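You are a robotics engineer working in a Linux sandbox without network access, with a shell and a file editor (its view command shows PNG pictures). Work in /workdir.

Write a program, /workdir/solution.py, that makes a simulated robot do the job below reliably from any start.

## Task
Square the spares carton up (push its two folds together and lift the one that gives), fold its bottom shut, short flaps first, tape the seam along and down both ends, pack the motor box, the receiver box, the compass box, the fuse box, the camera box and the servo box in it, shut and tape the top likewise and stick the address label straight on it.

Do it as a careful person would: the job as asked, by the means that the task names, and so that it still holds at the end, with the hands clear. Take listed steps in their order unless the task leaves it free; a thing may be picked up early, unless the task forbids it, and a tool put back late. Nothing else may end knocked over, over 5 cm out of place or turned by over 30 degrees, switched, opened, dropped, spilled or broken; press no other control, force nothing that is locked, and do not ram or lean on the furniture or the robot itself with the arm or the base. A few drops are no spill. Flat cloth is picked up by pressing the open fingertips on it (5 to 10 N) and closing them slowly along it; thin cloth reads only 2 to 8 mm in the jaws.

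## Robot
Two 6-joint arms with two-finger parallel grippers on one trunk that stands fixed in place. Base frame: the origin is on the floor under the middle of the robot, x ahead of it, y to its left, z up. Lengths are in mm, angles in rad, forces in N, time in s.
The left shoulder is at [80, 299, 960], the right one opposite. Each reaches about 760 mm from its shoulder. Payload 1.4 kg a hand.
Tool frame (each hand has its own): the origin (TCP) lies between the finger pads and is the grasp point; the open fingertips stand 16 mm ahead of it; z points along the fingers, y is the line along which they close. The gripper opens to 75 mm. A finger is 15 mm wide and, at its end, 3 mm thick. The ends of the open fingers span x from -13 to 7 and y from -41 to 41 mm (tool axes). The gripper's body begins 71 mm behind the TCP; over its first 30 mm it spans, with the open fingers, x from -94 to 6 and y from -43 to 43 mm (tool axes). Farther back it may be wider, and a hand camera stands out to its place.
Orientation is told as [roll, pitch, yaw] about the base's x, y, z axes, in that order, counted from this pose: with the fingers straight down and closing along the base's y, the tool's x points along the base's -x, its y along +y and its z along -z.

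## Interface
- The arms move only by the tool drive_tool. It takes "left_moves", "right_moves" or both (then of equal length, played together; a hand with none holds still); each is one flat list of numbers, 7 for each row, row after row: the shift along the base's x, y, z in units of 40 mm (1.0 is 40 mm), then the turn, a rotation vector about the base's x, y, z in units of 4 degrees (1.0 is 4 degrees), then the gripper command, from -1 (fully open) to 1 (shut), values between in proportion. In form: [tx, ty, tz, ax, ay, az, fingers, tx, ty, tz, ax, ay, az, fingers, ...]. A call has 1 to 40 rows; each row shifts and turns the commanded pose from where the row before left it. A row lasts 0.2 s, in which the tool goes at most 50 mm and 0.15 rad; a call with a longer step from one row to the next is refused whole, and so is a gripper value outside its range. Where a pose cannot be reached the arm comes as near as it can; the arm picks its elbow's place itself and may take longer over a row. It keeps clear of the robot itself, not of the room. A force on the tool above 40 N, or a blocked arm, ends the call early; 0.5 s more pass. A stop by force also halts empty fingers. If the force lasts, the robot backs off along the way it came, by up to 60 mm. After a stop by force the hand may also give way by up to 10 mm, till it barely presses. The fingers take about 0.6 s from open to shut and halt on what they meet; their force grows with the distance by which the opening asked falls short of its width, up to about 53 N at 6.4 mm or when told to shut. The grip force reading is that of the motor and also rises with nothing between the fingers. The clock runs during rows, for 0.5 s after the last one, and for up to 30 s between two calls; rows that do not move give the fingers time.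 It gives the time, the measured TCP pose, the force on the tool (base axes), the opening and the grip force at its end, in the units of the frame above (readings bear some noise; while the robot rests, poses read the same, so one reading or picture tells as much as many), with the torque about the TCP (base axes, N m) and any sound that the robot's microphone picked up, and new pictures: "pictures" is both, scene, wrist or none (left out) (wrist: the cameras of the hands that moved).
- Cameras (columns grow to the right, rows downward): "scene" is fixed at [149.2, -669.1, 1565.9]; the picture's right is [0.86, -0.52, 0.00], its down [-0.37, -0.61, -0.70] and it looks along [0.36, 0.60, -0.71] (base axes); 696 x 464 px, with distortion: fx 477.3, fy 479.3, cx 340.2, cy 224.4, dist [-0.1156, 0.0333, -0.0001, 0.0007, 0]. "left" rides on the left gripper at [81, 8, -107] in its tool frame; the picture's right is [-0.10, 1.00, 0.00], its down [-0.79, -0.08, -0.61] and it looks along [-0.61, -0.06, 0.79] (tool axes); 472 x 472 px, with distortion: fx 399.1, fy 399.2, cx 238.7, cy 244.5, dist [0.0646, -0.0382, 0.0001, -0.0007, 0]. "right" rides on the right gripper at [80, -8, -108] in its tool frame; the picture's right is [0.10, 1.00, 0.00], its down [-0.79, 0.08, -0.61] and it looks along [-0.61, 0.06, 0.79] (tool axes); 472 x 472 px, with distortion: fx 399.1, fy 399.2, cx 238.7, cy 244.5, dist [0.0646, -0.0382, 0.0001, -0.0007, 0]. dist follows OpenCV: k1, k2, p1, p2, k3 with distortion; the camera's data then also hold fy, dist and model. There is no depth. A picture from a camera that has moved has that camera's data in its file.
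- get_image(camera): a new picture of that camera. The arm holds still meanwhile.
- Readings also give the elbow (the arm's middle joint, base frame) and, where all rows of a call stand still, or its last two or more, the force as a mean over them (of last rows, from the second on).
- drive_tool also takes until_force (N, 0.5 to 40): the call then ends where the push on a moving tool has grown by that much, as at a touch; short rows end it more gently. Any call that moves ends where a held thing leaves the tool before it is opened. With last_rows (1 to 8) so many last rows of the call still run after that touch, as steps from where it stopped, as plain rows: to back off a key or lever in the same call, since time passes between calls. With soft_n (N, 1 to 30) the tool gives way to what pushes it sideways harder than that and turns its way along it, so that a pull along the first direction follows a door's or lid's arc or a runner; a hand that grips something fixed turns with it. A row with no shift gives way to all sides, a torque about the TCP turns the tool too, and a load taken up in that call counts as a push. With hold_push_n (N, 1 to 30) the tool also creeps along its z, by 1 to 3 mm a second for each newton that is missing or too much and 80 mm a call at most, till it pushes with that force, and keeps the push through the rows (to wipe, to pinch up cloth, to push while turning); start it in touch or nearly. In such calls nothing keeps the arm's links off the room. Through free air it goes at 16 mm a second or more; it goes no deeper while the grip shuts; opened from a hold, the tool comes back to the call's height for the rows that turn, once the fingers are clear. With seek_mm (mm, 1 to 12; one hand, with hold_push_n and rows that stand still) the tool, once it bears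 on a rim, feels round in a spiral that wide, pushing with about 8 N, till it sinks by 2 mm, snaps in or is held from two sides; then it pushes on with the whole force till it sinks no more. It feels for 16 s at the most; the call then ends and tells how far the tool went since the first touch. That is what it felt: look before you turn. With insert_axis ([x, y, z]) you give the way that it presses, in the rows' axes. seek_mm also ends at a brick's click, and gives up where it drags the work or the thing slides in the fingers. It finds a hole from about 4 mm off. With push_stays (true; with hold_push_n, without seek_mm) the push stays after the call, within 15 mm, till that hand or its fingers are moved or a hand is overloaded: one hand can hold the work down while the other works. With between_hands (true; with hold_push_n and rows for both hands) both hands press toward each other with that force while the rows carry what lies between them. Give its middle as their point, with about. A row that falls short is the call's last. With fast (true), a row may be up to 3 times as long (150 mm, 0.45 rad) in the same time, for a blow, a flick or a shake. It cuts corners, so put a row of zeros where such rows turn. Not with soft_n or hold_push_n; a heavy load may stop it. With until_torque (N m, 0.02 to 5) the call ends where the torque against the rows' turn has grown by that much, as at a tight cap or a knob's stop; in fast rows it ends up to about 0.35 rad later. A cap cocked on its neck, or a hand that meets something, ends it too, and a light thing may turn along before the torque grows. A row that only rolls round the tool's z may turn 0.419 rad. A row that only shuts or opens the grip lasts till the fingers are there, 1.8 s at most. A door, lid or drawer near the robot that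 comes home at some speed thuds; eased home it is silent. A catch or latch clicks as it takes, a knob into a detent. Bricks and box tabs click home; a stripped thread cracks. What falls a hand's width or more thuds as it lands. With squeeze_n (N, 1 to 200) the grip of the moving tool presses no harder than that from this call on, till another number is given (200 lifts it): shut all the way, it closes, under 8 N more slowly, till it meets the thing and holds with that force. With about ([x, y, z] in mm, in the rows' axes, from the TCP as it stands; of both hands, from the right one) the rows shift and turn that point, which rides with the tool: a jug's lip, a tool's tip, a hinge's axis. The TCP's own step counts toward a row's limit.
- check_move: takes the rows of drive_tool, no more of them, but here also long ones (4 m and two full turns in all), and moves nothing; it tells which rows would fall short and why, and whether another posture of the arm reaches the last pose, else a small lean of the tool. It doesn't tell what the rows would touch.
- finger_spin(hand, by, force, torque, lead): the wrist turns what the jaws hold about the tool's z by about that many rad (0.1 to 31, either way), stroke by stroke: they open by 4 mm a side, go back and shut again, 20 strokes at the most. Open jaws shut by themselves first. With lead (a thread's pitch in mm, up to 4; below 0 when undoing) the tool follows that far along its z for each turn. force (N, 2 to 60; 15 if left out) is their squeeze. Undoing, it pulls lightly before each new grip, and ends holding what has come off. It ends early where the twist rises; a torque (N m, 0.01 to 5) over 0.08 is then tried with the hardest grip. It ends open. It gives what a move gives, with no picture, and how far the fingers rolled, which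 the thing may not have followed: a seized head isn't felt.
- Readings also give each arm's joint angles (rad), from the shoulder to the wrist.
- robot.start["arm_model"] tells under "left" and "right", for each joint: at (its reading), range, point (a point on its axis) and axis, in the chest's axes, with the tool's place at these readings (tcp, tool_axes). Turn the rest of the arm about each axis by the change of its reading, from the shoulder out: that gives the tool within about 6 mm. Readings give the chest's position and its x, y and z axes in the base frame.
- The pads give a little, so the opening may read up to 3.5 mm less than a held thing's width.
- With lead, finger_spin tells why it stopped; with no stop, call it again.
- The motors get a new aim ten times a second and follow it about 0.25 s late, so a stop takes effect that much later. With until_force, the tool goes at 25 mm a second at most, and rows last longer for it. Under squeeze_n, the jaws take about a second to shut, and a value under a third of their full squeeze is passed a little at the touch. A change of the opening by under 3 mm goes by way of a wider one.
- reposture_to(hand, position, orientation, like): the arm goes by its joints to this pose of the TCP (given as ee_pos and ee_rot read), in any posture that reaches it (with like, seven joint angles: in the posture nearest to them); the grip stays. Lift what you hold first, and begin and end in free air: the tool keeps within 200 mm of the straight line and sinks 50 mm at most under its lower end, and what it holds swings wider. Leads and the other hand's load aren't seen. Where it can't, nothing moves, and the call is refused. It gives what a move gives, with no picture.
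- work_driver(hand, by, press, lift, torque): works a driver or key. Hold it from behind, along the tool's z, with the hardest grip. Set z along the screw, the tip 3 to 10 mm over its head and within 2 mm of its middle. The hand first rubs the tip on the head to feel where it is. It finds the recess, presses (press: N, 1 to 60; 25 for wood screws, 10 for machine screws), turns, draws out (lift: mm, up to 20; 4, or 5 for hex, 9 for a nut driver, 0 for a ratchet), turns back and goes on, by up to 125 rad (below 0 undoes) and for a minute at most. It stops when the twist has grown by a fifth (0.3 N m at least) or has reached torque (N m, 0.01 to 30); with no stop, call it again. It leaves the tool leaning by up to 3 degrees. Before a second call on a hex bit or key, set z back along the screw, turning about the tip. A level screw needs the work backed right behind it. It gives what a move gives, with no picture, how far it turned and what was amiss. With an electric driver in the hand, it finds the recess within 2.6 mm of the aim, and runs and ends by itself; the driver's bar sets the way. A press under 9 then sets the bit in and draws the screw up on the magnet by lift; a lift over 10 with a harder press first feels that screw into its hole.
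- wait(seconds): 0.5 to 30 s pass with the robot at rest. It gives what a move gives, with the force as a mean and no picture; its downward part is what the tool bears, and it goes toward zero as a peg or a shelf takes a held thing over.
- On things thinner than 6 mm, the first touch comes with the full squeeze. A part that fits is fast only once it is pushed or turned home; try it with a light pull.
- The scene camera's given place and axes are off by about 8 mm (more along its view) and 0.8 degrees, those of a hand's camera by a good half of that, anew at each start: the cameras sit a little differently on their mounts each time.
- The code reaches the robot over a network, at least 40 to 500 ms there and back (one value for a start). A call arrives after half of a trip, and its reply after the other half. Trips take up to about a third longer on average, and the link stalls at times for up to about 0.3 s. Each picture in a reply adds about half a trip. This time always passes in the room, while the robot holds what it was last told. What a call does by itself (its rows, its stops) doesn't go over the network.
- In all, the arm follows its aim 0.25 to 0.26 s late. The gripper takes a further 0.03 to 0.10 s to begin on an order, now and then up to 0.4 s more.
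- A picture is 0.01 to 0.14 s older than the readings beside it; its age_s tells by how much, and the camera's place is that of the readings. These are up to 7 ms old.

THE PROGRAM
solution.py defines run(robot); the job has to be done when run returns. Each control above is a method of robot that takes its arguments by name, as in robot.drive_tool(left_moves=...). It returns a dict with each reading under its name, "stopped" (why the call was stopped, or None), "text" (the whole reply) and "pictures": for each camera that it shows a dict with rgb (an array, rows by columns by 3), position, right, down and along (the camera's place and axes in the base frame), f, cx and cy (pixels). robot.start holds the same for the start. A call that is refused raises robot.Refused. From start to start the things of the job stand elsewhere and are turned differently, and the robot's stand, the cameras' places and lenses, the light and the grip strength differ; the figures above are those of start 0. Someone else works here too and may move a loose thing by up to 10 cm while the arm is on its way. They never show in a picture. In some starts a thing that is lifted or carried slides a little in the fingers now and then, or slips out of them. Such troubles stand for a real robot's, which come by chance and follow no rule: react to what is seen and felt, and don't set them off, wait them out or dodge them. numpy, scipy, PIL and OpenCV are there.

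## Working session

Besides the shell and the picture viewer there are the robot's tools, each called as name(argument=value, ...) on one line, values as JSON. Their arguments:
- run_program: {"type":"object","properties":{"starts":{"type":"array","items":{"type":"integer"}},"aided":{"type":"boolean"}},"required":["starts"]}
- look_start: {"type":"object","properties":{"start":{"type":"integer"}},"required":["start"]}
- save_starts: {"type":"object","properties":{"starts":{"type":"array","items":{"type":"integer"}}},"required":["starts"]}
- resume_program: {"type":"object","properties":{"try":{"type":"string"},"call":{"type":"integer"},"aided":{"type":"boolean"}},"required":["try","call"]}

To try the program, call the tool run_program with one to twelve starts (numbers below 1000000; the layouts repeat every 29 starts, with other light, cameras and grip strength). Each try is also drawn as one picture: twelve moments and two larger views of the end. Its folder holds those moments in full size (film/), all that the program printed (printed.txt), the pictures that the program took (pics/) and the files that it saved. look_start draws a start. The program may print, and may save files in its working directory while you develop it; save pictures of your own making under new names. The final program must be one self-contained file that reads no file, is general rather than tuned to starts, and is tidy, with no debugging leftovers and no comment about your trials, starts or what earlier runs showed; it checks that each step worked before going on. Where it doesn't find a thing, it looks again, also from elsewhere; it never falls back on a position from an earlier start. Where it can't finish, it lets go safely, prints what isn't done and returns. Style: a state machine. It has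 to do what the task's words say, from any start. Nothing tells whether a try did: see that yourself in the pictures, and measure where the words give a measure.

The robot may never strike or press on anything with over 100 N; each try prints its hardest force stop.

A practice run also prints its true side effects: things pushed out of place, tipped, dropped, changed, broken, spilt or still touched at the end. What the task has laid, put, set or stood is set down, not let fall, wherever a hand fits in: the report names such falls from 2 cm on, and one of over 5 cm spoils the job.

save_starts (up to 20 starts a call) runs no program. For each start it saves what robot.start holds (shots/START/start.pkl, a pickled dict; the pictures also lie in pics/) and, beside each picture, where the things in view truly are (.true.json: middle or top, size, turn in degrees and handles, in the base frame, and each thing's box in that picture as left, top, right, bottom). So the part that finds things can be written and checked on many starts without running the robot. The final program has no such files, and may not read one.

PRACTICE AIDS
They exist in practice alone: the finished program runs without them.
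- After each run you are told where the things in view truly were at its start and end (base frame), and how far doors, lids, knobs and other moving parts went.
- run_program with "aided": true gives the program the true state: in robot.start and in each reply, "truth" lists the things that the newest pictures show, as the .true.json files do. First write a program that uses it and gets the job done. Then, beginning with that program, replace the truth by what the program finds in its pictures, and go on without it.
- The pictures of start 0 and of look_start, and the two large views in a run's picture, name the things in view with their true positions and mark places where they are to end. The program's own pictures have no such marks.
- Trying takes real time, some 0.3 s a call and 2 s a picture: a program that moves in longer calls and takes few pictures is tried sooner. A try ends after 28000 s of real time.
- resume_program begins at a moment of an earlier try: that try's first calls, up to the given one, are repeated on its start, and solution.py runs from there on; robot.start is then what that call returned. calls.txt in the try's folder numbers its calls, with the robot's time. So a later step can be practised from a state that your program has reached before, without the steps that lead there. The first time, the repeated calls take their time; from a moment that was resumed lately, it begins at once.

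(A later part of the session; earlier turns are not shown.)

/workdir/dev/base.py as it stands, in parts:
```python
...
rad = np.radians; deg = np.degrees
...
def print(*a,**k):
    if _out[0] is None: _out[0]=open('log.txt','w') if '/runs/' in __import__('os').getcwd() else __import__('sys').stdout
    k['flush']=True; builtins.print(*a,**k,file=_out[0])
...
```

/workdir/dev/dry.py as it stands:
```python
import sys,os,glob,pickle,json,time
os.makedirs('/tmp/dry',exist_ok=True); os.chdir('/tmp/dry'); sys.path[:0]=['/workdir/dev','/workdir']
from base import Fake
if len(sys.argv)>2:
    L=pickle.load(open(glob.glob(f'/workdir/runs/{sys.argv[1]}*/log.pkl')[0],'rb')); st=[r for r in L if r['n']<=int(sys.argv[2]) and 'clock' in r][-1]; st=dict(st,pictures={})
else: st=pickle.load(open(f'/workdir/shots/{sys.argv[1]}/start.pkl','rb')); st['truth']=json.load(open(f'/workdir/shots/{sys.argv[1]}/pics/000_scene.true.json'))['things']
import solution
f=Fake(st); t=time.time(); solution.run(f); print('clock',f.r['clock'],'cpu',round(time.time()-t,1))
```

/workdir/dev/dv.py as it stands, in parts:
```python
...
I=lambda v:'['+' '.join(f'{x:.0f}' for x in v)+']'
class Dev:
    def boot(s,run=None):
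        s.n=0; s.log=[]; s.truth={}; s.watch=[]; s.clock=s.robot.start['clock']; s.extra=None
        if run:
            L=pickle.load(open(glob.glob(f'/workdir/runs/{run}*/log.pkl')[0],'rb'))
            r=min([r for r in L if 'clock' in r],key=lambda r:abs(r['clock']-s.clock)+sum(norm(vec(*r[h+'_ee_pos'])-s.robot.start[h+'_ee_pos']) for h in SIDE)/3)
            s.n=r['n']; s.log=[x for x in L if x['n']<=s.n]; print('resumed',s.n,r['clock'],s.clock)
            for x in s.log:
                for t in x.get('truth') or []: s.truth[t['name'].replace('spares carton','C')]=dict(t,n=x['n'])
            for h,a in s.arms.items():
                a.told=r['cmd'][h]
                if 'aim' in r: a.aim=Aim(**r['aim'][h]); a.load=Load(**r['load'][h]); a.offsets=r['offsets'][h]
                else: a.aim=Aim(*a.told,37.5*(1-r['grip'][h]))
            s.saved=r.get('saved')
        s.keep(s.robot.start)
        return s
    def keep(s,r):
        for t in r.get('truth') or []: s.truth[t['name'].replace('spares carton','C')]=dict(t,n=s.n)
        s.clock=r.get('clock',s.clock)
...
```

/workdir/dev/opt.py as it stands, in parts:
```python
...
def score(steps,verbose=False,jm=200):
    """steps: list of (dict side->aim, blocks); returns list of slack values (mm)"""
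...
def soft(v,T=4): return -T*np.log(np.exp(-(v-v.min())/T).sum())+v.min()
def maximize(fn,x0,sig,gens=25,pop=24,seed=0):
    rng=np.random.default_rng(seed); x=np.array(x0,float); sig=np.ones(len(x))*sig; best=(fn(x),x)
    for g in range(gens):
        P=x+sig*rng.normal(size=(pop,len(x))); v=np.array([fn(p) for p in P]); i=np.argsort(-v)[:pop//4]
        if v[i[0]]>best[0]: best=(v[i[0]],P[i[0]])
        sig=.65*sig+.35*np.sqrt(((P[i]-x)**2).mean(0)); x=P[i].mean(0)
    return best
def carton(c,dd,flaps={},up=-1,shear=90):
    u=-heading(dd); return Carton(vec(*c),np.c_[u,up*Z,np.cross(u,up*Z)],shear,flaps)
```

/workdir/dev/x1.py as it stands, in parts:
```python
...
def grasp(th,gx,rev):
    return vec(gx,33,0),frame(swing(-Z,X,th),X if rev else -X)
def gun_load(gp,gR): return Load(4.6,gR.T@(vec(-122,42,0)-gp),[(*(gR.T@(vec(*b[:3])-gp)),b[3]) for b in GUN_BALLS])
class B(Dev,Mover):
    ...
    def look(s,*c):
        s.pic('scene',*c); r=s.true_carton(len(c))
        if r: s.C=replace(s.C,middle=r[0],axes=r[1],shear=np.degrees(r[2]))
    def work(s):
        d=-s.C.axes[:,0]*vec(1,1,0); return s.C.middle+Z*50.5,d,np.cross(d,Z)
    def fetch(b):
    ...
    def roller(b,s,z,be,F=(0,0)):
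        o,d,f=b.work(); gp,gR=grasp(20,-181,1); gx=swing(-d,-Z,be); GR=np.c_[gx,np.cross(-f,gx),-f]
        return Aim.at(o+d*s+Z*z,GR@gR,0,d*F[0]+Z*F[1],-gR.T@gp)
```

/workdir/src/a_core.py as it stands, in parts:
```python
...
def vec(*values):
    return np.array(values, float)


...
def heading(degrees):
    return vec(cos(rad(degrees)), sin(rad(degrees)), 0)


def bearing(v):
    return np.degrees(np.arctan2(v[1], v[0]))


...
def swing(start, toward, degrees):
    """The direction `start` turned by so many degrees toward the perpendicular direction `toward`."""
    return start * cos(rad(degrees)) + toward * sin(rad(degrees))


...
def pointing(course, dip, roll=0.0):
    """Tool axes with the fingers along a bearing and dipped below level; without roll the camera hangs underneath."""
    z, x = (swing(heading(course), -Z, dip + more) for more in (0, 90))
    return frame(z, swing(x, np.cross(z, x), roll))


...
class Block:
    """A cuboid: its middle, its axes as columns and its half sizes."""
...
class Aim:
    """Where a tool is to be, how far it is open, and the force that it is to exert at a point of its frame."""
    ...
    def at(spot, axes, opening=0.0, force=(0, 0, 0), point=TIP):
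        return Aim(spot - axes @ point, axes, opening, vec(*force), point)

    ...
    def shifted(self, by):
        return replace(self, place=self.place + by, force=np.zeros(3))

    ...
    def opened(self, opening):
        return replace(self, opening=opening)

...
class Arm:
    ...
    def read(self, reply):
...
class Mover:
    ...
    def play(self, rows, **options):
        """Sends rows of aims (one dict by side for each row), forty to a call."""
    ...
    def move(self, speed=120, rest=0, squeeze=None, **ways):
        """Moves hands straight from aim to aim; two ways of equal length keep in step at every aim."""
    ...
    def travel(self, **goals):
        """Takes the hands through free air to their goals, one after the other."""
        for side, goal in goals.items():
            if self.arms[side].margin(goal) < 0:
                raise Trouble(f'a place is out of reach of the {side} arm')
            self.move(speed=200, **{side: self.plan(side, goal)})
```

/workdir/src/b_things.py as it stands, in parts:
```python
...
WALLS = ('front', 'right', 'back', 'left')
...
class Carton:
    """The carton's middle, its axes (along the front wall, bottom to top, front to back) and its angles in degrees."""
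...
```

```bash
cd /workdir; dev/lg 022 260 | grep -v '\.\. #'
```

```text
resumed 58 105.7 105.8
#59 t=113 L[422 146 983] e[-1 1 1] r0 F[-2 -0 -1] w0 | th=75 
#60 t=120 R[435 -140 982] e[2 -1 -0] r1 F[1 -0 0] w0 | th=75 
#61 t=125 L[382 86 859] e[-2 4 -0] r0 F[-0 -2 0] w0 R[452 -80 862] e[3 -4 3] r1 F[-0 3 -0] w0 | lb=160 rb=159 th=86 
 carton [420 4 872] u [ 0.22 -0.98 0. ] v [ 0. -0. -1.] th 86
#62 t=128 L[375 109 982] e[2 -1 -0] r0 F[0 -0 0] w0 R[459 -104 981] e[-0 0 -1] r0 F[2 0 1] w0 | lb=84 rb=93 th=88 
#63 pic scene | lb=84 rb=93 th=88
 carton [420 5 871] u [ 0.19 -0.98 0. ] v [ 0. -0. -1.] th 88
#64 t=129 L[363 148 992] e[-0 -2 -5] r1 F[-1 -1 -1] w0 R[449 -143 994] e[-1 1 -3] r0 F[3 -0 1] w0 | lb=84 rb=93 th=88 
#65 t=131 L[520 25 986] e[2 1 3] r0 F[-4 1 -2] w0 | lb=84 rb=93 th=88 
#66 t=134 R[322 -14 987] e[-1 1 3] r1 F[-0 -1 -1] w0 | lb=84 rb=93 th=88 
#67 t=136 L[489 21 978] e[0 3 -5] r1 F[3 2 1] w0 R[352 -14 981] e[-1 -5 -2] r1 F[-6 -2 2] w0 | bb=13 fb=14 lb=84 rb=84 th=89 
 carton [421 4 871] u [ 0.24 -0.97 0. ] v [-0. -0. -1.] th 89
#68 t=137 L[471 19 971] e[-2 4 -6] r2 F[6 2 2] w0 R[367 -12 974] e[-0 -6 -4] r1 F[-7 -1 3] w0 | bb=30 fb=30 lb=85 rb=85 th=90 
 carton [420 4 871] u [ 0.24 -0.97 0. ] v [ 0. -0. -1.] th 90
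#69 t=139 L[427 18 937] e[-29 6 -28] r9 F[4 -1 4] w0 R[383 -8 952] e[-2 -6 -13] r2 F[-4 0 5] w0 | bb=80 fb=62 ft=3 lb=89 rb=89 th=91 
 carton [415 5 871] u [ 0.26 -0.97 -0. ] v [-0. -0. -1.] th 91
#70 t=140 L[423 18 924] e[-21 8 -22] r7 F[2 -0 6] w0 R[388 -6 930] e[-8 -6 -17] r3 F[-2 1 6] w0 | bb=90 fb=84 ft=2 lb=90 rb=90 th=91 
 carton [415 5 871] u [ 0.26 -0.97 0. ] v [-0. -0. -1.] th 91
#71 t=141 L[431 19 924] e[-9 11 -1] r3 F[-0 3 10] w0 R[397 -0 924] e[-5 -1 -2] r1 F[-1 -2 8] w0 | bb=90 bt=4 fb=90 lb=90 rb=90 th=91 
 carton [421 7 871] u [ 0.26 -0.97 0. ] v [-0. -0. -1.] th 91
#72 pic scene | bb=90 fb=90 lb=90 rb=90 th=91
#73 pic left | bb=90 bt=4 fb=90 lb=90 rb=90 th=91
#74 pic right | bb=90 fb=90 lb=90 rb=90 th=91
 carton [421 7 871] u [ 0.26 -0.97 0. ] v [-0. -0. -1.] th 91
```

```bash
cd /workdir; cat > solution.py <<'E'
import sys; sys.path.insert(0,'/workdir/dev')
from x1 import *
def run(robot):
    b=B(robot).boot('022')
    u=heading(-75); b.C=Carton(vec(421,7,871),np.c_[u,-Z,np.cross(u,-Z)],90,{(k,-1):90 for k in WALLS})
    o,d,f=b.work()
    hold=lambda w,F,t:Aim.at(o+Z*2+f*t,pointing(bearing(-d),50),w,-Z*F,vec(4,0,16))
    b.move(left=hold(0,6,19),speed=40)
    b.play([{'left':hold(w,6,19-w/2)} for w in (8,16,24,32,38,38)])
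    b.move(left=hold(38,17,0),rest=1); b.look('left')
    b.move(right=[b.right.aim.shifted(0*Z),b.right.aim.shifted(50*Z-f*60)]); b.look('right')
    b.fetch(); b.look()
    b.travel(right=b.roller(-155,-45,112)); b.look('right')
    b.move(right=[b.roller(-126,-45,112),b.roller(-126,-45,112,(5,0))],speed=50,rest=2); b.look()
    for z in (-25,-5): b.move(right=b.roller(-126,z,112,(5,0)),speed=50)
    b.look('left')
    b.move(right=[b.roller(-122,11,112,(4,-4)),b.roller(-110,15,112,(0,-6))],speed=50); b.look('left')
    for s in (-90,-70,-50): b.move(right=b.roller(s,15,112,(0,-6)),speed=50)
    b.look('left','right')
E
python3 dev/dry.py 022 74 2>&1 | tail -12
```

```text
  .. #73 left gap -4 row 4/6 tip 14
  .. #74 left gap -4 row 0/4 tip 14
  .. #77 right gap -4 row 0/6 tip 12
  .. #83 right gap -5 row 17/18 load 60
  .. #95 right gap -1 row 3/9 load 55
  .. #97 right gap -1 row 0/3 load 55
  .. #98 right gap -1 row 2/3 load 55
  .. #101 right gap -0 row 0/4 load 56
  .. #104 right gap 0 row 0/3 load 55
  .. #105 right gap 0 row 0/2 load 55
  .. #106 right gap 0 row 0/2 load 55
clock 189.0 cpu 0.8
```

resume_program(try="022_start0", call=75, aided=true)

```text
start 0: the program ran to its end; ended at 190 s after 38 calls; force stops 0; side effects: spares carton back bottom is still touched; spares carton front bottom is still touched; spares tape gun is still touched; picture: runs/023_start0/film.png
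truly, at the start (base frame, mm): spares carton middle [465.0, 122.0, 742.0], turned -81.0 degrees; motor box middle [559.0, 411.0, 759.0], turned -7.0 degrees; spares carton inside top [421.0, 115.0, 823.0], turned -81.0 degrees; receiver box middle [473.0, 306.0, 752.0], turned -152.0 degrees; compass box middle [708.0, 99.0, 754.0], turned 151.0 degrees; fuse box middle [570.0, 327.0, 753.0], turned 9.0 degrees; camera box middle [689.0, 471.0, 758.0], turned 60.0 degrees; servo box middle [639.0, 235.0, 754.0], turned -5.0 degrees; address label middle [529.0, -457.0, 815.0], turned -121.0 degrees; spares carton back bottom flap middle [401.0, -51.0, 751.0], turned to 0.0 degrees (shut 90.0, open 0.0); spares carton right bottom flap middle [410.0, -80.0, 745.0], turned to -0.0 degrees (shut 90.0, open 0.0); spares carton left bottom flap middle [374.0, 137.0, 748.0], turned to 0.0 degrees (shut 90.0, open 0.0); spares carton left wall middle [460.0, 151.0, 748.0], turned to 2.0 degrees (shut 90.0, open 0.0); spares carton front bottom flap middle [375.0, 107.0, 742.0], turned to 0.0 degrees (shut 90.0, open 0.0); spares carton left top flap middle [547.0, 166.0, 748.0], turned to 0.0 degrees (shut 90.0, open 0.0); spares carton back wall middle [491.0, -36.0, 751.0], turned to 178.0 degrees (shut 90.0, open 0.0)
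truly, at the end (base frame, mm): spares carton middle [348.0, -14.0, 871.0], turned -75.0 degrees; spares carton inside top [427.0, 7.0, 916.0], turned -75.0 degrees; compass box middle [708.0, 99.0, 754.0], turned 151.0 degrees; address label middle [529.0, -457.0, 815.0], turned -121.0 degrees; spares carton front bottom flap middle [387.0, -4.0, 922.0], turned to 90.3 degrees (shut 90.0, open 0.0); spares carton back bottom flap middle [466.0, 20.0, 921.0], turned to 90.3 degrees (shut 90.0, open 0.0); spares carton left bottom flap middle [409.0, 77.0, 918.0], turned to 90.0 degrees (shut 90.0, open 0.0); red tape gun middle [457.0, -191.0, 997.0], turned 136.0 degrees; spares carton right bottom flap middle [444.0, -61.0, 918.0], turned to 90.0 degrees (shut 90.0, open 0.0); spares carton back wall middle [505.0, 31.0, 871.0], turned to 89.1 degrees (shut 90.0, open 0.0); spares carton right wall middle [456.0, -100.0, 871.0], turned to 90.9 degrees (shut 90.0, open 0.0); spares carton front top flap middle [345.0, -15.0, 780.0], turned to -3.3 degrees (shut 90.0, open 0.0); spares carton right top flap middle [455.0, -100.0, 784.0], turned to 0.0 degrees (shut 90.0, open 0.0); label feeder middle [551.0, -471.0, 777.0], turned -121.0 degrees
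truly, parts that move: spares carton back bottom flap turns from 90 (shut) to 0 (open) degrees: 0 at the start, -1.5 to 90.3 on the way, 90.3 at the end; spares carton right bottom flap turns from 90 (shut) to 0 (open) degrees: -0 at the start, -0 to 158.9 on the way, 90 at the end; spares carton left bottom flap turns from 90 (shut) to 0 (open) degrees: 0 at the start, 0 to 160.1 on the way, 90 at the end; spares carton left wall turns from 90 (shut) to 0 (open) degrees: 2 at the start, 2 to 91 on the way, 90.9 at the end; spares carton front bottom flap turns from 90 (shut) to 0 (open) degrees: 0 at the start, -1.5 to 90.3 on the way, 90.3 at the end; spares carton left top flap turns from 90 (shut) to 0 (open) degrees: 0 at the start, 0 to 1.3 on the way, 1.3 at the end; spares carton back wall turns from 90 (shut) to 0 (open) degrees: 178 at the start, 89 to 178 on the way, 89.1 at the end; spares carton right wall turns from 90 (shut) to 0 (open) degrees: 75.1 at the start, 75.1 to 91 on the way, 90.9 at the end
```

```bash
cd /workdir; tail -3 runs/022_start0/calls.txt; dev/lg 023 260 | grep -v '\.\. #' | sed 's/lb=90 rb=90//'
```

```text
73 141.0 s get_image
74 141.1 s get_image
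75 141.2 s get_image
resumed 71 140.9 141.2
#72 t=142 L[431 20 923] e[-8 8 -1] r3 F[-0 2 8] w0 | bb=90 bt=4 fb=90  th=91 
#73 t=144 L[420 16 923] e[-1 9 -0] r2 F[-1 2 8] w38 | bb=90 bt=8 fb=90 ft=-4  th=91 
#74 t=146 L[418 17 920] e[-3 10 -3] r2 F[-1 3 19] w38 | bb=90 bt=8 fb=90 ft=-4  th=91 
#75 pic scene | bb=90 bt=8 fb=90 ft=-4  th=91
#76 pic left | bb=90 fb=90 ft=-4  th=91
 carton [427 9 871] u [ 0.26 -0.97 0. ] v [-0. -0. -1.] th 91
#77 t=148 R[346 -16 976] e[3 -1 0] r0 F[-1 -0 -1] w0 | bb=90 fb=90 ft=-4  th=91 
#78 pic scene | bb=90 fb=90 ft=-4  th=91
#79 pic right | bb=90 fb=90 ft=-4  th=91
 carton [427 9 871] u [ 0.26 -0.97 0. ] v [-0. -0. -1.] th 91
#80 t=153 R[476 -303 821] e[-1 -1 2] r1 F[-3 -1 -0] w60 | bb=90 fb=90 ft=-4  th=91 
#81 t=155 R[498 -301 753] e[-2 -3 0] r0 F[-3 -0 -1] w60 | bb=90 fb=90 ft=-4  th=91 
#82 t=157 R[498 -300 753] e[-2 -3 0] r0 F[-2 -1 -0] w22 | bb=90 fb=90 ft=-4  th=91 
#83 t=161 R[429 -364 756] e[5 -3 3] r1 F[-0 -1 1] w22 | bb=90 fb=90 ft=-4  th=91 
#84 t=162 R[426 -364 754] e[2 -3 1] r1 F[0 0 -0] w22 | bb=90 fb=90 ft=-4  th=91 
#85 t=163 R[426 -363 754] e[2 -2 1] r1 F[-1 -1 -0] w60 | bb=90 fb=90 ft=-4  th=91 
#86 t=164 R[417 -383 816] e[-1 1 -3] r1 F[-1 1 -2] w60 | bb=90 fb=90 ft=-4  th=91 
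#87 t=170 R[424 -366 820] e[1 -1 4] r1 F[0 -1 1] w60 | bb=90 fb=90 ft=-4  th=91 
#88 t=172 R[430 -344 753] e[1 -2 2] r1 F[0 -0 -0] w60 | bb=90 fb=90 ft=-4  th=91 
#89 t=174 R[429 -344 752] e[-0 -2 1] r0 F[-0 -1 2] w22 | bb=90 fb=90 ft=-4  th=91 
#90 t=175 R[427 -340 829] e[-2 2 -2] r1 F[-2 0 1] w22 | bb=90 fb=90 ft=-4  th=91 
#91 pic scene | bb=90 fb=90 ft=-4  th=91
 carton [427 8 871] u [ 0.26 -0.97 -0. ] v [-0. 0. -1.] th 91
#92 t=180 R[469 -143 878] e[2 -2 2] r1 F[-1 0 -1] w22 | bb=90 fb=90 ft=-4  th=91 
#93 pic scene | bb=90 fb=90 ft=-4  th=91
#94 pic right | bb=90 fb=90 ft=-4  th=91
 carton [427 8 871] u [ 0.26 -0.97 -0. ] v [-0. -0. -1.] th 91
#95 t=182 R[457 -107 883] e[-2 6 6] r2 F[0 -4 1] w22 | bb=90 fb=90 ft=-4  th=91 heard: rip 
#96 pic scene | bb=90 fb=90 ft=-4  th=91
 carton [427 8 871] u [ 0.26 -0.97 -0. ] v [-0. -0. -1.] th 91
#97 t=184 R[455 -108 895] e[-5 5 -1] r1 F[1 -4 -1] w22 | bb=90 fb=90 ft=-3  th=91 
#98 t=185 R[454 -107 916] e[-5 6 -1] r1 F[1 -4 0] w22 | bb=90 fb=90 ft=-3  th=91 heard: rip 
#99 pic scene | bb=90 fb=90 ft=-3  th=91
#100 pic left | bb=90 fb=90 ft=-3  th=91
 carton [427 8 871] u [ 0.26 -0.97 -0. ] v [-0. -0. -1.] th 91
#101 t=187 R[424 -122 889] e[-32 -24 -48] r9 F[0 -1 1] w22 | bb=90 fb=90 ft=-3  th=91 heard: snap 
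#102 pic scene | bb=90 fb=90 ft=-3  th=91
#103 pic left | bb=90 fb=90 ft=-3  th=91
 carton [427 8 871] u [ 0.26 -0.97 -0. ] v [-0. -0. -1.] th 91
#104 t=188 R[426 -118 884] e[-23 -39 -52] r10 F[1 -2 1] w22 | bb=90 fb=90 ft=-3  th=91 
#105 t=189 R[429 -115 879] e[-16 -56 -57] r12 F[-0 -4 1] w22 | bb=90 fb=90 ft=-3  th=91 
#106 t=190 R[429 -114 874] e[-10 -74 -62] r14 F[2 -5 1] w22 | bb=90 fb=90 ft=-3  th=91 
#107 pic scene | bb=90 fb=90 ft=-3  th=91
#108 pic left | bb=90 fb=90 ft=-3  th=91
#109 pic right | bb=90 fb=90 ft=-3  th=91
 carton [427 8 871] u [ 0.26 -0.97 -0. ] v [-0. -0. -1.] th 91
```

```bash
cd /workdir; R=runs/023_start0; python3 - <<'E'
import cv2,numpy as np
R='/workdir/runs/023_start0/'
a=[cv2.resize(cv2.imread(R+f'p{n:03d}_scene.png')[110:350,220:460],None,fx=2,fy=2,interpolation=cv2.INTER_CUBIC) for n in (93,96,99,102)]
b=[cv2.resize(cv2.imread(R+f),(480,480)) for f in ('p094_right.png','p100_left.png','p103_left.png','p109_right.png')]
cv2.imwrite('/workdir/v/a.png',np.vstack([np.hstack(a),np.hstack(b)]))
E
```

```text
(no output)
```

View /workdir/v/a.png

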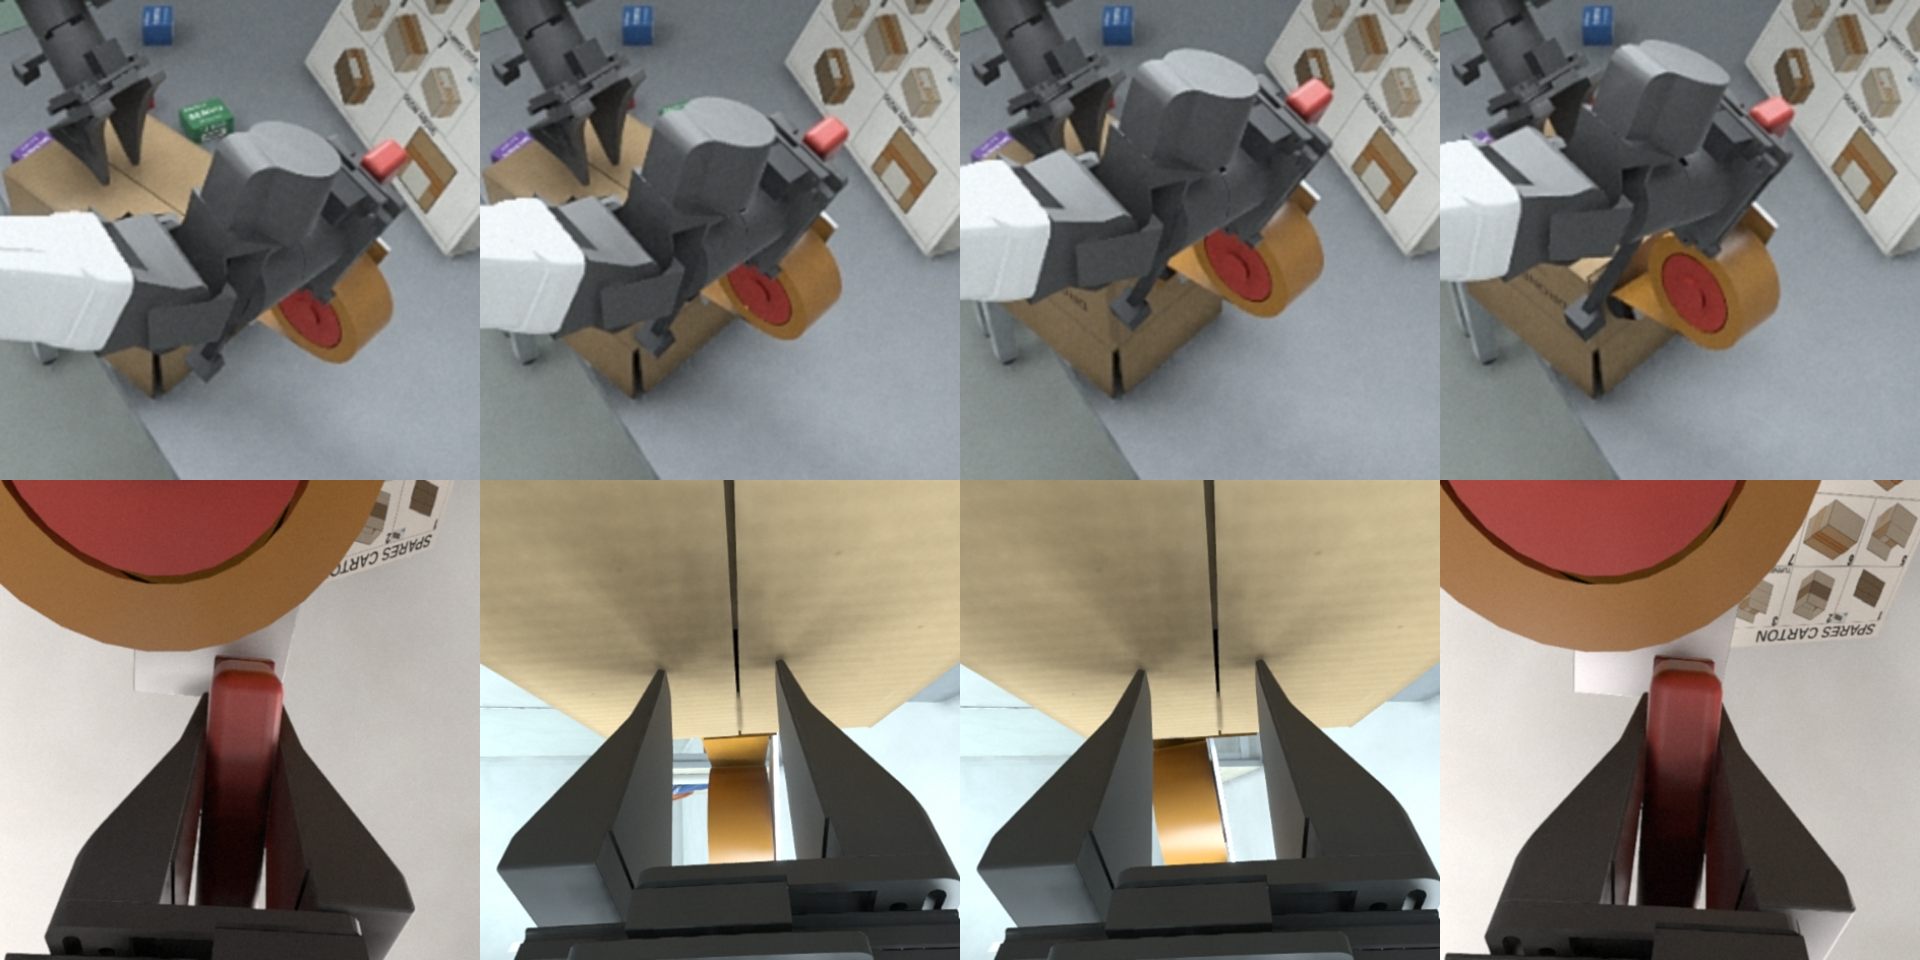

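```bash
cd /workdir; python3 - <<'E'
s=open('dev/dv.py').read()
s=s.replace("""            s.saved=r.get('saved')
""","""            s.saved=r.get('saved')
            cl=[l.split() for l in open(glob.glob(f'/workdir/runs/{run}*/calls.txt')[0]) if l[0].isdigit()]
            s.n=max(int(c[0]) for c in cl if float(c[1])<=s.clock+.05)
            for x in s.log: x['n']=min(x['n'],s.n)
""")
open('dev/dv.py','w').write(s)
s=open('dev/dry.py').read()
s=s.replace("st=[r for r in L if r['n']<=int(sys.argv[2]) and 'clock' in r][-1]","T=[float(l.split()[1]) for l in open(glob.glob(f'/workdir/runs/{sys.argv[1]}*/calls.txt')[0]) if l.split()[0]==sys.argv[2]][0]; st=[r for r in L if 'clock' in r and r['clock']<=T+.05][-1]")
open('dev/dry.py','w').write(s)
E
sed -n '94,102p' runs/023_start0/calls.txt
cat > /tmp/q.py <<'E'
import sys; sys.path.insert(0,'/workdir/dev')
from opt import *
gp,gR=grasp(20,-181,1); M.right.load=gun_load(gp,gR)
def steps(x,dd):
    d=heading(dd); f=np.cross(d,Z); o=vec(427,8,921.5); S=[]
    C=carton((427,8,871),dd,{(k,-1):90 for k in WALLS})
    L=Aim.at(o+d*np.clip(x[3],-90,90)+f*62+Z*2,pointing(*x[:3]),0,-Z*10)
    for s,z,be in ((-45,15,112),(30,15,100),(105,15,90),(165,10,80),(135,-55,75)):
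        gx=swing(-d,-Z,be); GR=np.c_[gx,np.cross(-f,gx),-f]
        S.append((dict(left=L,right=Aim.at(o+d*s+Z*z,GR@gR,0,(0,0,0),-gR.T@gp)),[Block(C.middle-Z*25,C.axes,vec(90,50,83))]))
    return S
for dd in (125,105):
  for x0 in ([-60,50,0,0],[-50,60,60,0],[-50,60,-60,0],[-90,40,0,80]):
    v,x=maximize(lambda x:soft(score(steps(x,dd))),x0,20,12,20); print(dd,round(v,1),I(x))
  score(steps(x,dd),1)
E
time python3 /tmp/q.py
```

```text
94 175.0 s drive_tool
95 175.1 s get_image
96 179.7 s drive_tool
97 179.8 s get_image
98 179.9 s get_image
99 182.3 s drive_tool
100 182.4 s get_image
101 183.7 s drive_tool
102 184.8 s drive_tool
125 33.5 [-97 22 -38 62]
125 33.2 [-91 21 -46 54]
125 33.4 [-98 22 -72 56]
125 33.5 [-94 22 -59 59]
0 left [444 92 924] q [-0.12  0.73  1.48  0.89 -1.02  0.47] m 0.35 gap 45 finger
0 right [453 -29 936] q [ 0.22  0.06  1.75 -0.01  0.51  0.24] m 1.02 gap 73 load
1 left [444 92 924] q [-0.12  0.73  1.48  0.89 -1.02  0.47] m 0.35 gap 45 finger
1 right [410 33 936] q [ 0.58 -0.05  1.78  0.04  0.09  0.16] m 1.25 gap 77 load
2 left [444 92 924] q [-0.12  0.73  1.48  0.89 -1.02  0.47] m 0.35 gap 45 finger
2 right [367 94 936] q [ 0.94  0.03  1.66  0.11 -0.32  0.11] m 1.21 gap 60 load
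3 left [444 92 924] q [-0.12  0.73  1.48  0.89 -1.02  0.47] m 0.35 gap 44 fore
3 right [332 143 932] q [ 1.2   0.22  1.43  0.21 -0.63  0.05] m 0.89 gap 44 load
4 left [444 92 924] q [-0.12  0.73  1.48  0.89 -1.02  0.47] m 0.35 gap 45 finger
4 right [350 119 866] q [ 1.18  0.22  1.71 -0.06 -0.65 -0.04] m 0.89 gap 35 load
105 22.9 [-94 15 -74 99]
105 20.0 [-93 15 -62 82]
105 22.6 [-91 15 -82 91]
105 22.9 [-93 15 -80 134]
0 left [464 111 924] q [-0.04  0.9   1.33  0.99 -1.14  0.26] m 0.22 gap 52 tip2
0 right [439 -35 936] q [ 0.34 -0.21  2.02 -0.07  0.06  0.4 ] m 1.01 gap 73 load
1 left [464 111 924] q [-0.04  0.9   1.33  0.99 -1.14  0.26] m 0.22 gap 52 tip2
1 right [419 37 936] q [ 0.74 -0.07  1.79  0.07 -0.4   0.34] m 1.14 gap 81 load
2 left [464 111 924] q [-0.04  0.9   1.33  0.99 -1.14  0.26] m 0.22 gap 40 tip2
2 right [400 109 936] q [ 1.01  0.22  1.41  0.28 -0.72  0.31] m 0.82 gap 58 load
3 left [464 111 924] q [-0.04  0.9   1.33  0.99 -1.14  0.26] m 0.22 gap 31 cam
3 right [384 167 932] q [ 1.18  0.63  0.79  0.62 -0.93  0.27] m 0.17 gap 36 body
4 left [464 111 924] q [-0.04  0.9   1.33  0.99 -1.14  0.26] m 0.22 gap 31 upper
4 right [392 138 866] q [ 1.17  0.55  1.2   0.3  -0.96  0.19] m 0.56 gap 25 load
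real	0m10.851s
user	0m10.648s
sys	0m0.101s
```

```bash
cd /workdir; cat > solution.py <<'E'
import sys; sys.path.insert(0,'/workdir/dev')
from x1 import *
def run(robot):
    b=B(robot).boot('023')
    u=heading(-75); b.C=Carton(vec(427,8,871),np.c_[u,-Z,np.cross(u,-Z)],90,{(k,-1):90 for k in WALLS})
    o,d,f=b.work()
    b.move(right=[b.roller(-126,-5,112,(0,1)),b.roller(-126,22,112,(0,1))],speed=50); b.look('left')
    b.move(right=[b.roller(-100,28,112,(1,0))],speed=50)
    b.move(right=[b.roller(-100,15,112,(1,0)),b.roller(-100,15,112,(1,-6))],speed=50); b.look('left')
    for s in (-75,-50): b.move(right=b.roller(s,15,112,(1,-6)),speed=50)
    b.look('left')
    b.move(left=[b.left.aim.shifted(0*Z),b.left.aim.shifted(40*Z+70*d).opened(0)]); b.look('left')
    L=Aim.at(o+d*70+f*62+Z*2,pointing(-95,20,-65),0,-Z*10)
    b.travel(left=L.shifted(25*Z)); b.move(left=[L.shifted(0*Z),L],speed=50)
    for s,be in ((-10,106),(30,100),(70,94),(100,90)): b.move(right=b.roller(s,15,be,(1,-6)),speed=50)
    b.look('left')
    b.move(right=b.roller(100,15,90,(1,0)))
    b.move(right=b.roller(165,15,75,(1,0)),speed=50); b.look('left')
    for g in range(15,91,15):
        b.move(right=b.roller(113+52*cos(rad(g))+14*sin(rad(g)),1.5-52*sin(rad(g))+14*cos(rad(g)),75,(cos(rad(g)),-sin(rad(g)))),speed=50)
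        if 'snap' in b.heard: break
    b.look('left')
    b.move(right=b.roller(165,-30,75),speed=50); b.look('left')
E
python3 dev/dry.py 023 102 2>&1 | tail -22
```

```text
resumed 98 184.8 184.8
  .. #103 right gap -1 row 0/7 load 55
  .. #107 right gap 0 row 1/7 load 55
  .. #110 right gap 0 row 0/3 load 55
  .. #111 right gap 0 row 0/3 load 55
  .. #118 left gap 1 row 2/8 finger 25
  .. #119 right gap 0 row 0/6 load 55
  .. #120 right gap 0 row 0/6 load 55
  .. #121 right gap 0 row 0/7 load 55
  .. #122 right gap 0 row 0/5 load 55
  .. #125 right gap 0 row 0/3 load 55
  !! #126 right limit -0.12 row 10/11 [384 167 936] [ 1.22  0.87  0.33  0.85 -0.97  0.24]
  .. #126 right gap -3 row 10/11 body 42
  !! #129 right limit -0.00 row 0/2 [384 168 930] [ 1.22  0.82  0.47  0.77 -0.97  0.24]
  .. #129 right gap -11 row 1/2 body 42
  .. #130 right gap -14 row 1/2 body 42
  .. #131 right gap -12 row 0/2 body 42
  .. #132 right gap -6 row 0/2 body 42
  .. #134 right gap -11 row 1/2 load 61
  .. #137 right gap -14 row 4/5 body 42
clock 220.3 cpu 0.3
```

resume_program(try="023_start0", call=102, aided=true)

```text
start 0: the program crashed; ended at 212 s after 24 calls; force stops 0; side effects: spares carton back bottom is still touched; spares tape gun is still touched; picture: runs/024_start0/film.png
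truly, at the start (base frame, mm): spares carton middle [465.0, 122.0, 742.0], turned -81.0 degrees; motor box middle [559.0, 411.0, 759.0], turned -7.0 degrees; spares carton inside top [421.0, 115.0, 823.0], turned -81.0 degrees; receiver box middle [473.0, 306.0, 752.0], turned -152.0 degrees; compass box middle [708.0, 99.0, 754.0], turned 151.0 degrees; fuse box middle [570.0, 327.0, 753.0], turned 9.0 degrees; camera box middle [689.0, 471.0, 758.0], turned 60.0 degrees; servo box middle [639.0, 235.0, 754.0], turned -5.0 degrees; address label middle [529.0, -457.0, 815.0], turned -121.0 degrees; spares carton back bottom flap middle [401.0, -51.0, 751.0], turned to 0.0 degrees (shut 90.0, open 0.0); spares carton right bottom flap middle [410.0, -80.0, 745.0], turned to -0.0 degrees (shut 90.0, open 0.0); spares carton left bottom flap middle [374.0, 137.0, 748.0], turned to 0.0 degrees (shut 90.0, open 0.0); spares carton left wall middle [460.0, 151.0, 748.0], turned to 2.0 degrees (shut 90.0, open 0.0); spares carton front bottom flap middle [375.0, 107.0, 742.0], turned to 0.0 degrees (shut 90.0, open 0.0); spares carton left top flap middle [547.0, 166.0, 748.0], turned to 0.0 degrees (shut 90.0, open 0.0); spares carton back wall middle [491.0, -36.0, 751.0], turned to 178.0 degrees (shut 90.0, open 0.0)
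truly, at the end (base frame, mm): spares carton middle [350.0, -26.0, 871.0], turned -71.0 degrees; motor box middle [559.0, 411.0, 759.0], turned -7.0 degrees; spares carton inside top [427.0, 2.0, 916.0], turned -71.0 degrees; receiver box middle [416.0, 296.0, 752.0], turned -156.0 degrees; compass box middle [708.0, 99.0, 754.0], turned 151.0 degrees; fuse box middle [570.0, 327.0, 753.0], turned 9.0 degrees; servo box middle [639.0, 235.0, 754.0], turned -5.0 degrees; address label middle [529.0, -457.0, 815.0], turned -121.0 degrees; spares carton left bottom flap middle [404.0, 70.0, 918.0], turned to 90.0 degrees (shut 90.0, open 0.0); red tape gun middle [385.0, 132.0, 1082.0], turned -60.0 degrees; spares carton back bottom flap middle [465.0, 18.0, 922.0], turned to 90.3 degrees (shut 90.0, open 0.0); spares carton left wall middle [390.0, 108.0, 871.0], turned to 90.9 degrees (shut 90.0, open 0.0); spares carton back wall middle [504.0, 31.0, 872.0], turned to 89.1 degrees (shut 90.0, open 0.0); spares carton front bottom flap middle [388.0, -12.0, 922.0], turned to 90.3 degrees (shut 90.0, open 0.0); spares carton right bottom flap middle [450.0, -64.0, 919.0], turned to 90.0 degrees (shut 90.0, open 0.0); spares carton right wall middle [464.0, -103.0, 872.0], turned to 90.9 degrees (shut 90.0, open 0.0)
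truly, parts that move: spares carton back bottom flap turns from 90 (shut) to 0 (open) degrees: 0 at the start, 0 to 90.3 on the way, 90.3 at the end; spares carton right bottom flap turns from 90 (shut) to 0 (open) degrees: -0 at the start, -0 to 90 on the way, 90 at the end; spares carton left bottom flap turns from 90 (shut) to 0 (open) degrees: 0 at the start, 0 to 90 on the way, 90 at the end; spares carton left wall turns from 90 (shut) to 0 (open) degrees: 2 at the start, 2 to 90.9 on the way, 90.9 at the end; spares carton front bottom flap turns from 90 (shut) to 0 (open) degrees: 0 at the start, 0 to 90.3 on the way, 90.3 at the end; spares carton left top flap turns from 90 (shut) to 0 (open) degrees: 0 at the start, 0 to 0 on the way, 0 at the end; spares carton back wall turns from 90 (shut) to 0 (open) degrees: 178 at the start, 89 to 178 on the way, 89.1 at the end; spares carton right wall turns from 90 (shut) to 0 (open) degrees: 91 at the start, 90.9 to 91 on the way, 90.9 at the end
Traceback (most recent call last):
  File "solution.py", line 18, in run
    b.move(right=b.roller(165,15,75,(1,0)),speed=50); b.look('left')
    ~~~~~~^^^^^^^^^^^^^^^^^^^^^^^^^^^^^^^^^^^^^^^^^^
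  File "/workdir/src/a_core.py", line 326, in move
    self.play(rows + rows[-1:] * rest, **({'squeeze_n': squeeze} if squeeze else {}))
    ~~~~~~~~~^^^^^^^^^^^^^^^^^^^^^^^^^^^^^^^^^^^^^^^^^^^^^^^^^^^^^^^^^^^^^^^^^^^^^^^^
  File "/workdir/dev/dv.py", line 64, in play
    super().play(rows,**o)
    ~~~~~~~~~~~~^^^^^^^^^^
  File "/workdir/src/a_core.py", line 302, in play
    raise Trouble('a move ended early: ' + str(reply['stopped'] or 'out of reach'))
a_core.Trouble: a move ended early: out of reach
```

```bash
cd /workdir; dev/lg 024 260 | grep -v '\.\. #' | grep -v 'pic ' | sed 's/lb=90 rb=90//'
```

```text
resumed 98 184.8 184.8
#103 t=187 R[466 -111 950] e[6 3 7] r2 F[0 -0 -0] w22 | bb=90 fb=90 ft=-3  th=91 
 carton [427 8 871] u [ 0.26 -0.97 -0. ] v [-0. -0. -1.] th 91
#106 t=189 R[449 -79 954] e[-3 9 5] r2 F[2 -1 2] w22 | bb=90 fb=90 ft=-3  th=91 
#107 t=191 R[451 -79 945] e[-1 10 9] r2 F[0 0 6] w22 | bb=90 fb=90 ft=-3  th=91 heard: rip 
 carton [427 8 871] u [ 0.26 -0.97 0. ] v [-0. -0. -1.] th 91
#110 t=192 R[449 -59 946] e[3 5 10] r2 F[2 -1 8] w22 | bb=90 fb=90 ft=-3  th=91 heard: rip 
#111 t=193 R[443 -36 946] e[4 5 10] r2 F[0 -2 8] w22 | bb=90 fb=90 ft=-3  th=91 heard: rip 
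 carton [427 8 871] u [ 0.26 -0.97 0. ] v [-0. -0. -1.] th 91
#114 t=196 L[404 71 961] e[1 -4 -2] r0 F[1 -0 1] w0 | bb=90 fb=90  th=91 
 carton [419 6 871] u [ 0.26 -0.97 0. ] v [-0. -0. -1.] th 91
#117 t=198 L[468 91 947] e[-1 -0 -1] r0 F[-3 -2 0] w0 | bb=90 fb=90  th=91 
#118 t=200 L[469 94 922] e[1 2 -2] r1 F[-1 -2 10] w0 | bb=90 fb=90  th=91 
#119 t=202 R[423 5 947] e[2 9 10] r2 F[0 -2 6] w22 | bb=90 fb=90  th=91 heard: rip 
#120 t=204 R[414 45 948] e[2 11 11] r3 F[0 -1 6] w22 | bb=90 fb=90  th=91 heard: rip, rip 
#121 t=206 R[403 86 948] e[2 12 11] r3 F[-1 -2 5] w22 | bb=90 fb=90  th=91 heard: rip 
#122 t=208 R[389 123 944] e[-3 20 7] r4 F[-1 -1 2] w22 | bb=90 fb=90  th=91 heard: rip 
 carton [421 5 872] u [ 0.28 -0.96 0. ] v [-0. -0. -1.] th 91
#125 t=209 R[386 124 941] e[-7 23 4] r4 F[-1 -2 -1] w22 | bb=90 fb=90  th=91 
#126 t=212 R[379 156 948] e[4 -7 11] r5 F[-1 -6 -2] w22 | bb=90 fb=90  th=91 right hand out of reach, approached as far as the arm can: row 10 (row 10: the arm would meet the other arm; short by 7.0 mm and 0.017 rad) the left forearm leant on someth
```

```bash
cd /workdir; cat > dev/sh.py <<'E'
import sys,cv2,glob,numpy as np
R=glob.glob(f'/workdir/runs/{sys.argv[1]}*')[0]; H=int(sys.argv[2]); cols=int(sys.argv[3]); ims=[]
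for a in sys.argv[4:]:
    c={'s':'scene','S':'scene','l':'left','r':'right'}[a[-1]]; im=cv2.imread(f'{R}/p{int(a[:-1]):03d}_{c}.png')
    if im is None: print('missing',a); continue
    if a[-1]=='s': im=im[90:350,190:450]
    im=cv2.resize(im,(int(im.shape[1]*H/im.shape[0]),H),interpolation=cv2.INTER_AREA if H<im.shape[0] else cv2.INTER_CUBIC)
    cv2.putText(im,a,(4,16),0,.55,(0,0,255),2); ims.append(im)
rows=[np.hstack(ims[i:i+cols]) for i in range(0,len(ims),cols)]; W=max(r.shape[1] for r in rows)
cv2.imwrite('/workdir/v/a.png',np.vstack([np.pad(r,((0,0),(0,W-r.shape[1]),(0,0))) for r in rows]))
E
ls runs/024_start0 | tr '\n' ' '; python3 dev/sh.py 024 380 4 105l 109l 113l 116l 124l 112s 115s 123s
```

```text
calls.txt film film.png log.pkl log.txt p104_scene.png p105_left.png p108_scene.png p109_left.png p112_scene.png p113_left.png p115_scene.png p116_left.png p123_scene.png p124_left.png pics printed.txt solution.py 
```

View /workdir/v/a.png

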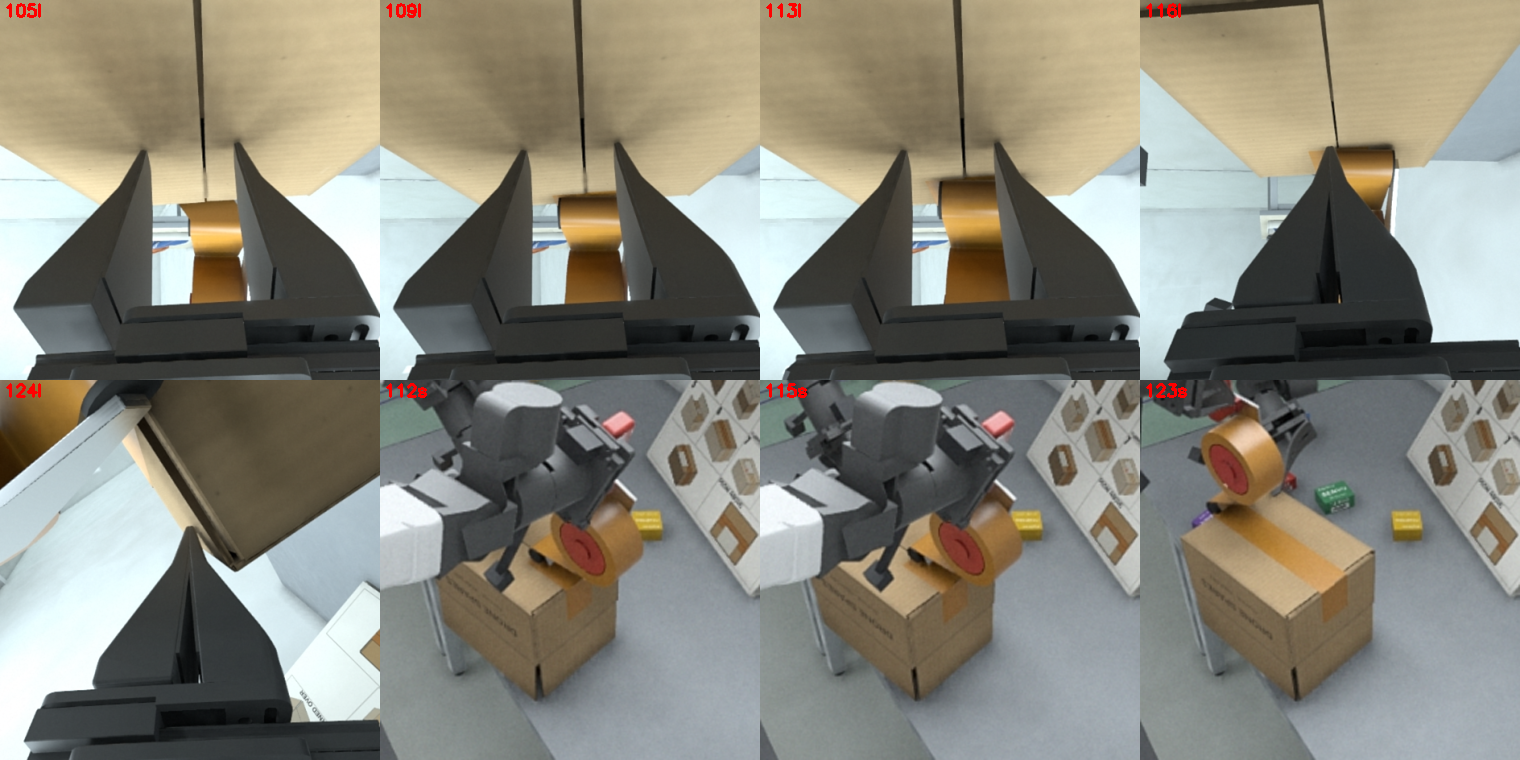

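```bash
cd /workdir; sed -i 's/gp,gR=grasp(20,-181,1); gx/gp,gR=grasp(20,-191,1); gx/' dev/x1.py; cat > solution.py <<'E'
import sys; sys.path.insert(0,'/workdir/dev')
from x1 import *
def run(robot):
    b=B(robot).boot('024')
    u=heading(-74); b.C=Carton(vec(421,5,871),np.c_[u,-Z,np.cross(u,-Z)],90,{(k,-1):90 for k in WALLS})
    o,d,f=b.work()
    b.move(right=b.roller(110,20,92))
    for s in (140,168): b.move(right=b.roller(s,18,95),speed=50)
    b.look('left')
    for g in range(20,91,10):
        b.move(right=b.roller(113+55*cos(rad(g))+14*sin(rad(g)),1.5-55*sin(rad(g))+14*cos(rad(g)),np.interp(g,[0,50,90],[95,90,75])),speed=50)
        print('g',g)
        if 'snap' in b.heard: break
        if g in (50,70): b.look('left')
    b.look('left')
    b.move(right=b.roller(175,-30,95),speed=50); b.look('left')
    b.move(right=b.roller(175,30,105),speed=50); b.look('left')
E
python3 dev/dry.py 024 124 2>&1 | tail -22
```

```text
resumed 122 207.6 207.6
g 20
g 30
g 40
g 50
g 60
g 70
  .. #138 right gap 1 row 1/2 load 61
g 80
  .. #139 right gap -5 row 1/2 load 61
g 90
  .. #142 right gap 1 row 0/6 load 61
clock 223.9 cpu 0.1
```

resume_program(try="024_start0", call=124, aided=true)

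```text
start 0: the program ran to its end; ended at 220 s after 20 calls; force stops 0; side effects: spares carton back bottom is still touched; spares tape gun is still touched; picture: runs/025_start0/film.png
truly, at the start (base frame, mm): spares carton middle [465.0, 122.0, 742.0], turned -81.0 degrees; motor box middle [559.0, 411.0, 759.0], turned -7.0 degrees; spares carton inside top [421.0, 115.0, 823.0], turned -81.0 degrees; receiver box middle [473.0, 306.0, 752.0], turned -152.0 degrees; compass box middle [708.0, 99.0, 754.0], turned 151.0 degrees; fuse box middle [570.0, 327.0, 753.0], turned 9.0 degrees; camera box middle [689.0, 471.0, 758.0], turned 60.0 degrees; servo box middle [639.0, 235.0, 754.0], turned -5.0 degrees; address label middle [529.0, -457.0, 815.0], turned -121.0 degrees; spares carton back bottom flap middle [401.0, -51.0, 751.0], turned to 0.0 degrees (shut 90.0, open 0.0); spares carton right bottom flap middle [410.0, -80.0, 745.0], turned to -0.0 degrees (shut 90.0, open 0.0); spares carton left bottom flap middle [374.0, 137.0, 748.0], turned to 0.0 degrees (shut 90.0, open 0.0); spares carton left wall middle [460.0, 151.0, 748.0], turned to 2.0 degrees (shut 90.0, open 0.0); spares carton front bottom flap middle [375.0, 107.0, 742.0], turned to 0.0 degrees (shut 90.0, open 0.0); spares carton left top flap middle [547.0, 166.0, 748.0], turned to 0.0 degrees (shut 90.0, open 0.0); spares carton back wall middle [491.0, -36.0, 751.0], turned to 178.0 degrees (shut 90.0, open 0.0)
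truly, at the end (base frame, mm): spares carton middle [350.0, -26.0, 871.0], turned -71.0 degrees; spares carton inside top [427.0, 1.0, 916.0], turned -71.0 degrees; receiver box middle [416.0, 296.0, 752.0], turned -156.0 degrees; compass box middle [708.0, 99.0, 754.0], turned 151.0 degrees; fuse box middle [570.0, 327.0, 753.0], turned 9.0 degrees; servo box middle [639.0, 235.0, 754.0], turned -5.0 degrees; address label middle [529.0, -457.0, 815.0], turned -121.0 degrees; spares carton left bottom flap middle [404.0, 70.0, 918.0], turned to 90.0 degrees (shut 90.0, open 0.0); red tape gun middle [396.0, 90.0, 1071.0], turned 98.0 degrees; spares carton back bottom flap middle [465.0, 17.0, 922.0], turned to 90.3 degrees (shut 90.0, open 0.0); spares carton left wall middle [390.0, 108.0, 871.0], turned to 90.9 degrees (shut 90.0, open 0.0); spares carton back wall middle [503.0, 31.0, 872.0], turned to 89.1 degrees (shut 90.0, open 0.0); spares carton front bottom flap middle [388.0, -13.0, 922.0], turned to 90.2 degrees (shut 90.0, open 0.0); spares carton right bottom flap middle [450.0, -65.0, 918.0], turned to 90.0 degrees (shut 90.0, open 0.0); spares carton right wall middle [464.0, -103.0, 872.0], turned to 90.9 degrees (shut 90.0, open 0.0); spares carton front top flap middle [351.0, -26.0, 780.0], turned to 0.7 degrees (shut 90.0, open 0.0)
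truly, parts that move: spares carton back bottom flap turns from 90 (shut) to 0 (open) degrees: 0 at the start, 0 to 90.3 on the way, 90.3 at the end; spares carton right bottom flap turns from 90 (shut) to 0 (open) degrees: -0 at the start, -0 to 90 on the way, 90 at the end; spares carton left bottom flap turns from 90 (shut) to 0 (open) degrees: 0 at the start, 0 to 90 on the way, 90 at the end; spares carton left wall turns from 90 (shut) to 0 (open) degrees: 2 at the start, 2 to 90.9 on the way, 90.9 at the end; spares carton front bottom flap turns from 90 (shut) to 0 (open) degrees: 0 at the start, 0 to 90.3 on the way, 90.2 at the end; spares carton left top flap turns from 90 (shut) to 0 (open) degrees: 0 at the start, 0 to 0 on the way, 0 at the end; spares carton back wall turns from 90 (shut) to 0 (open) degrees: 178 at the start, 89.1 to 178 on the way, 89.1 at the end; spares carton right wall turns from 90 (shut) to 0 (open) degrees: 90.9 at the start, 90.9 to 90.9 on the way, 90.9 at the end
```

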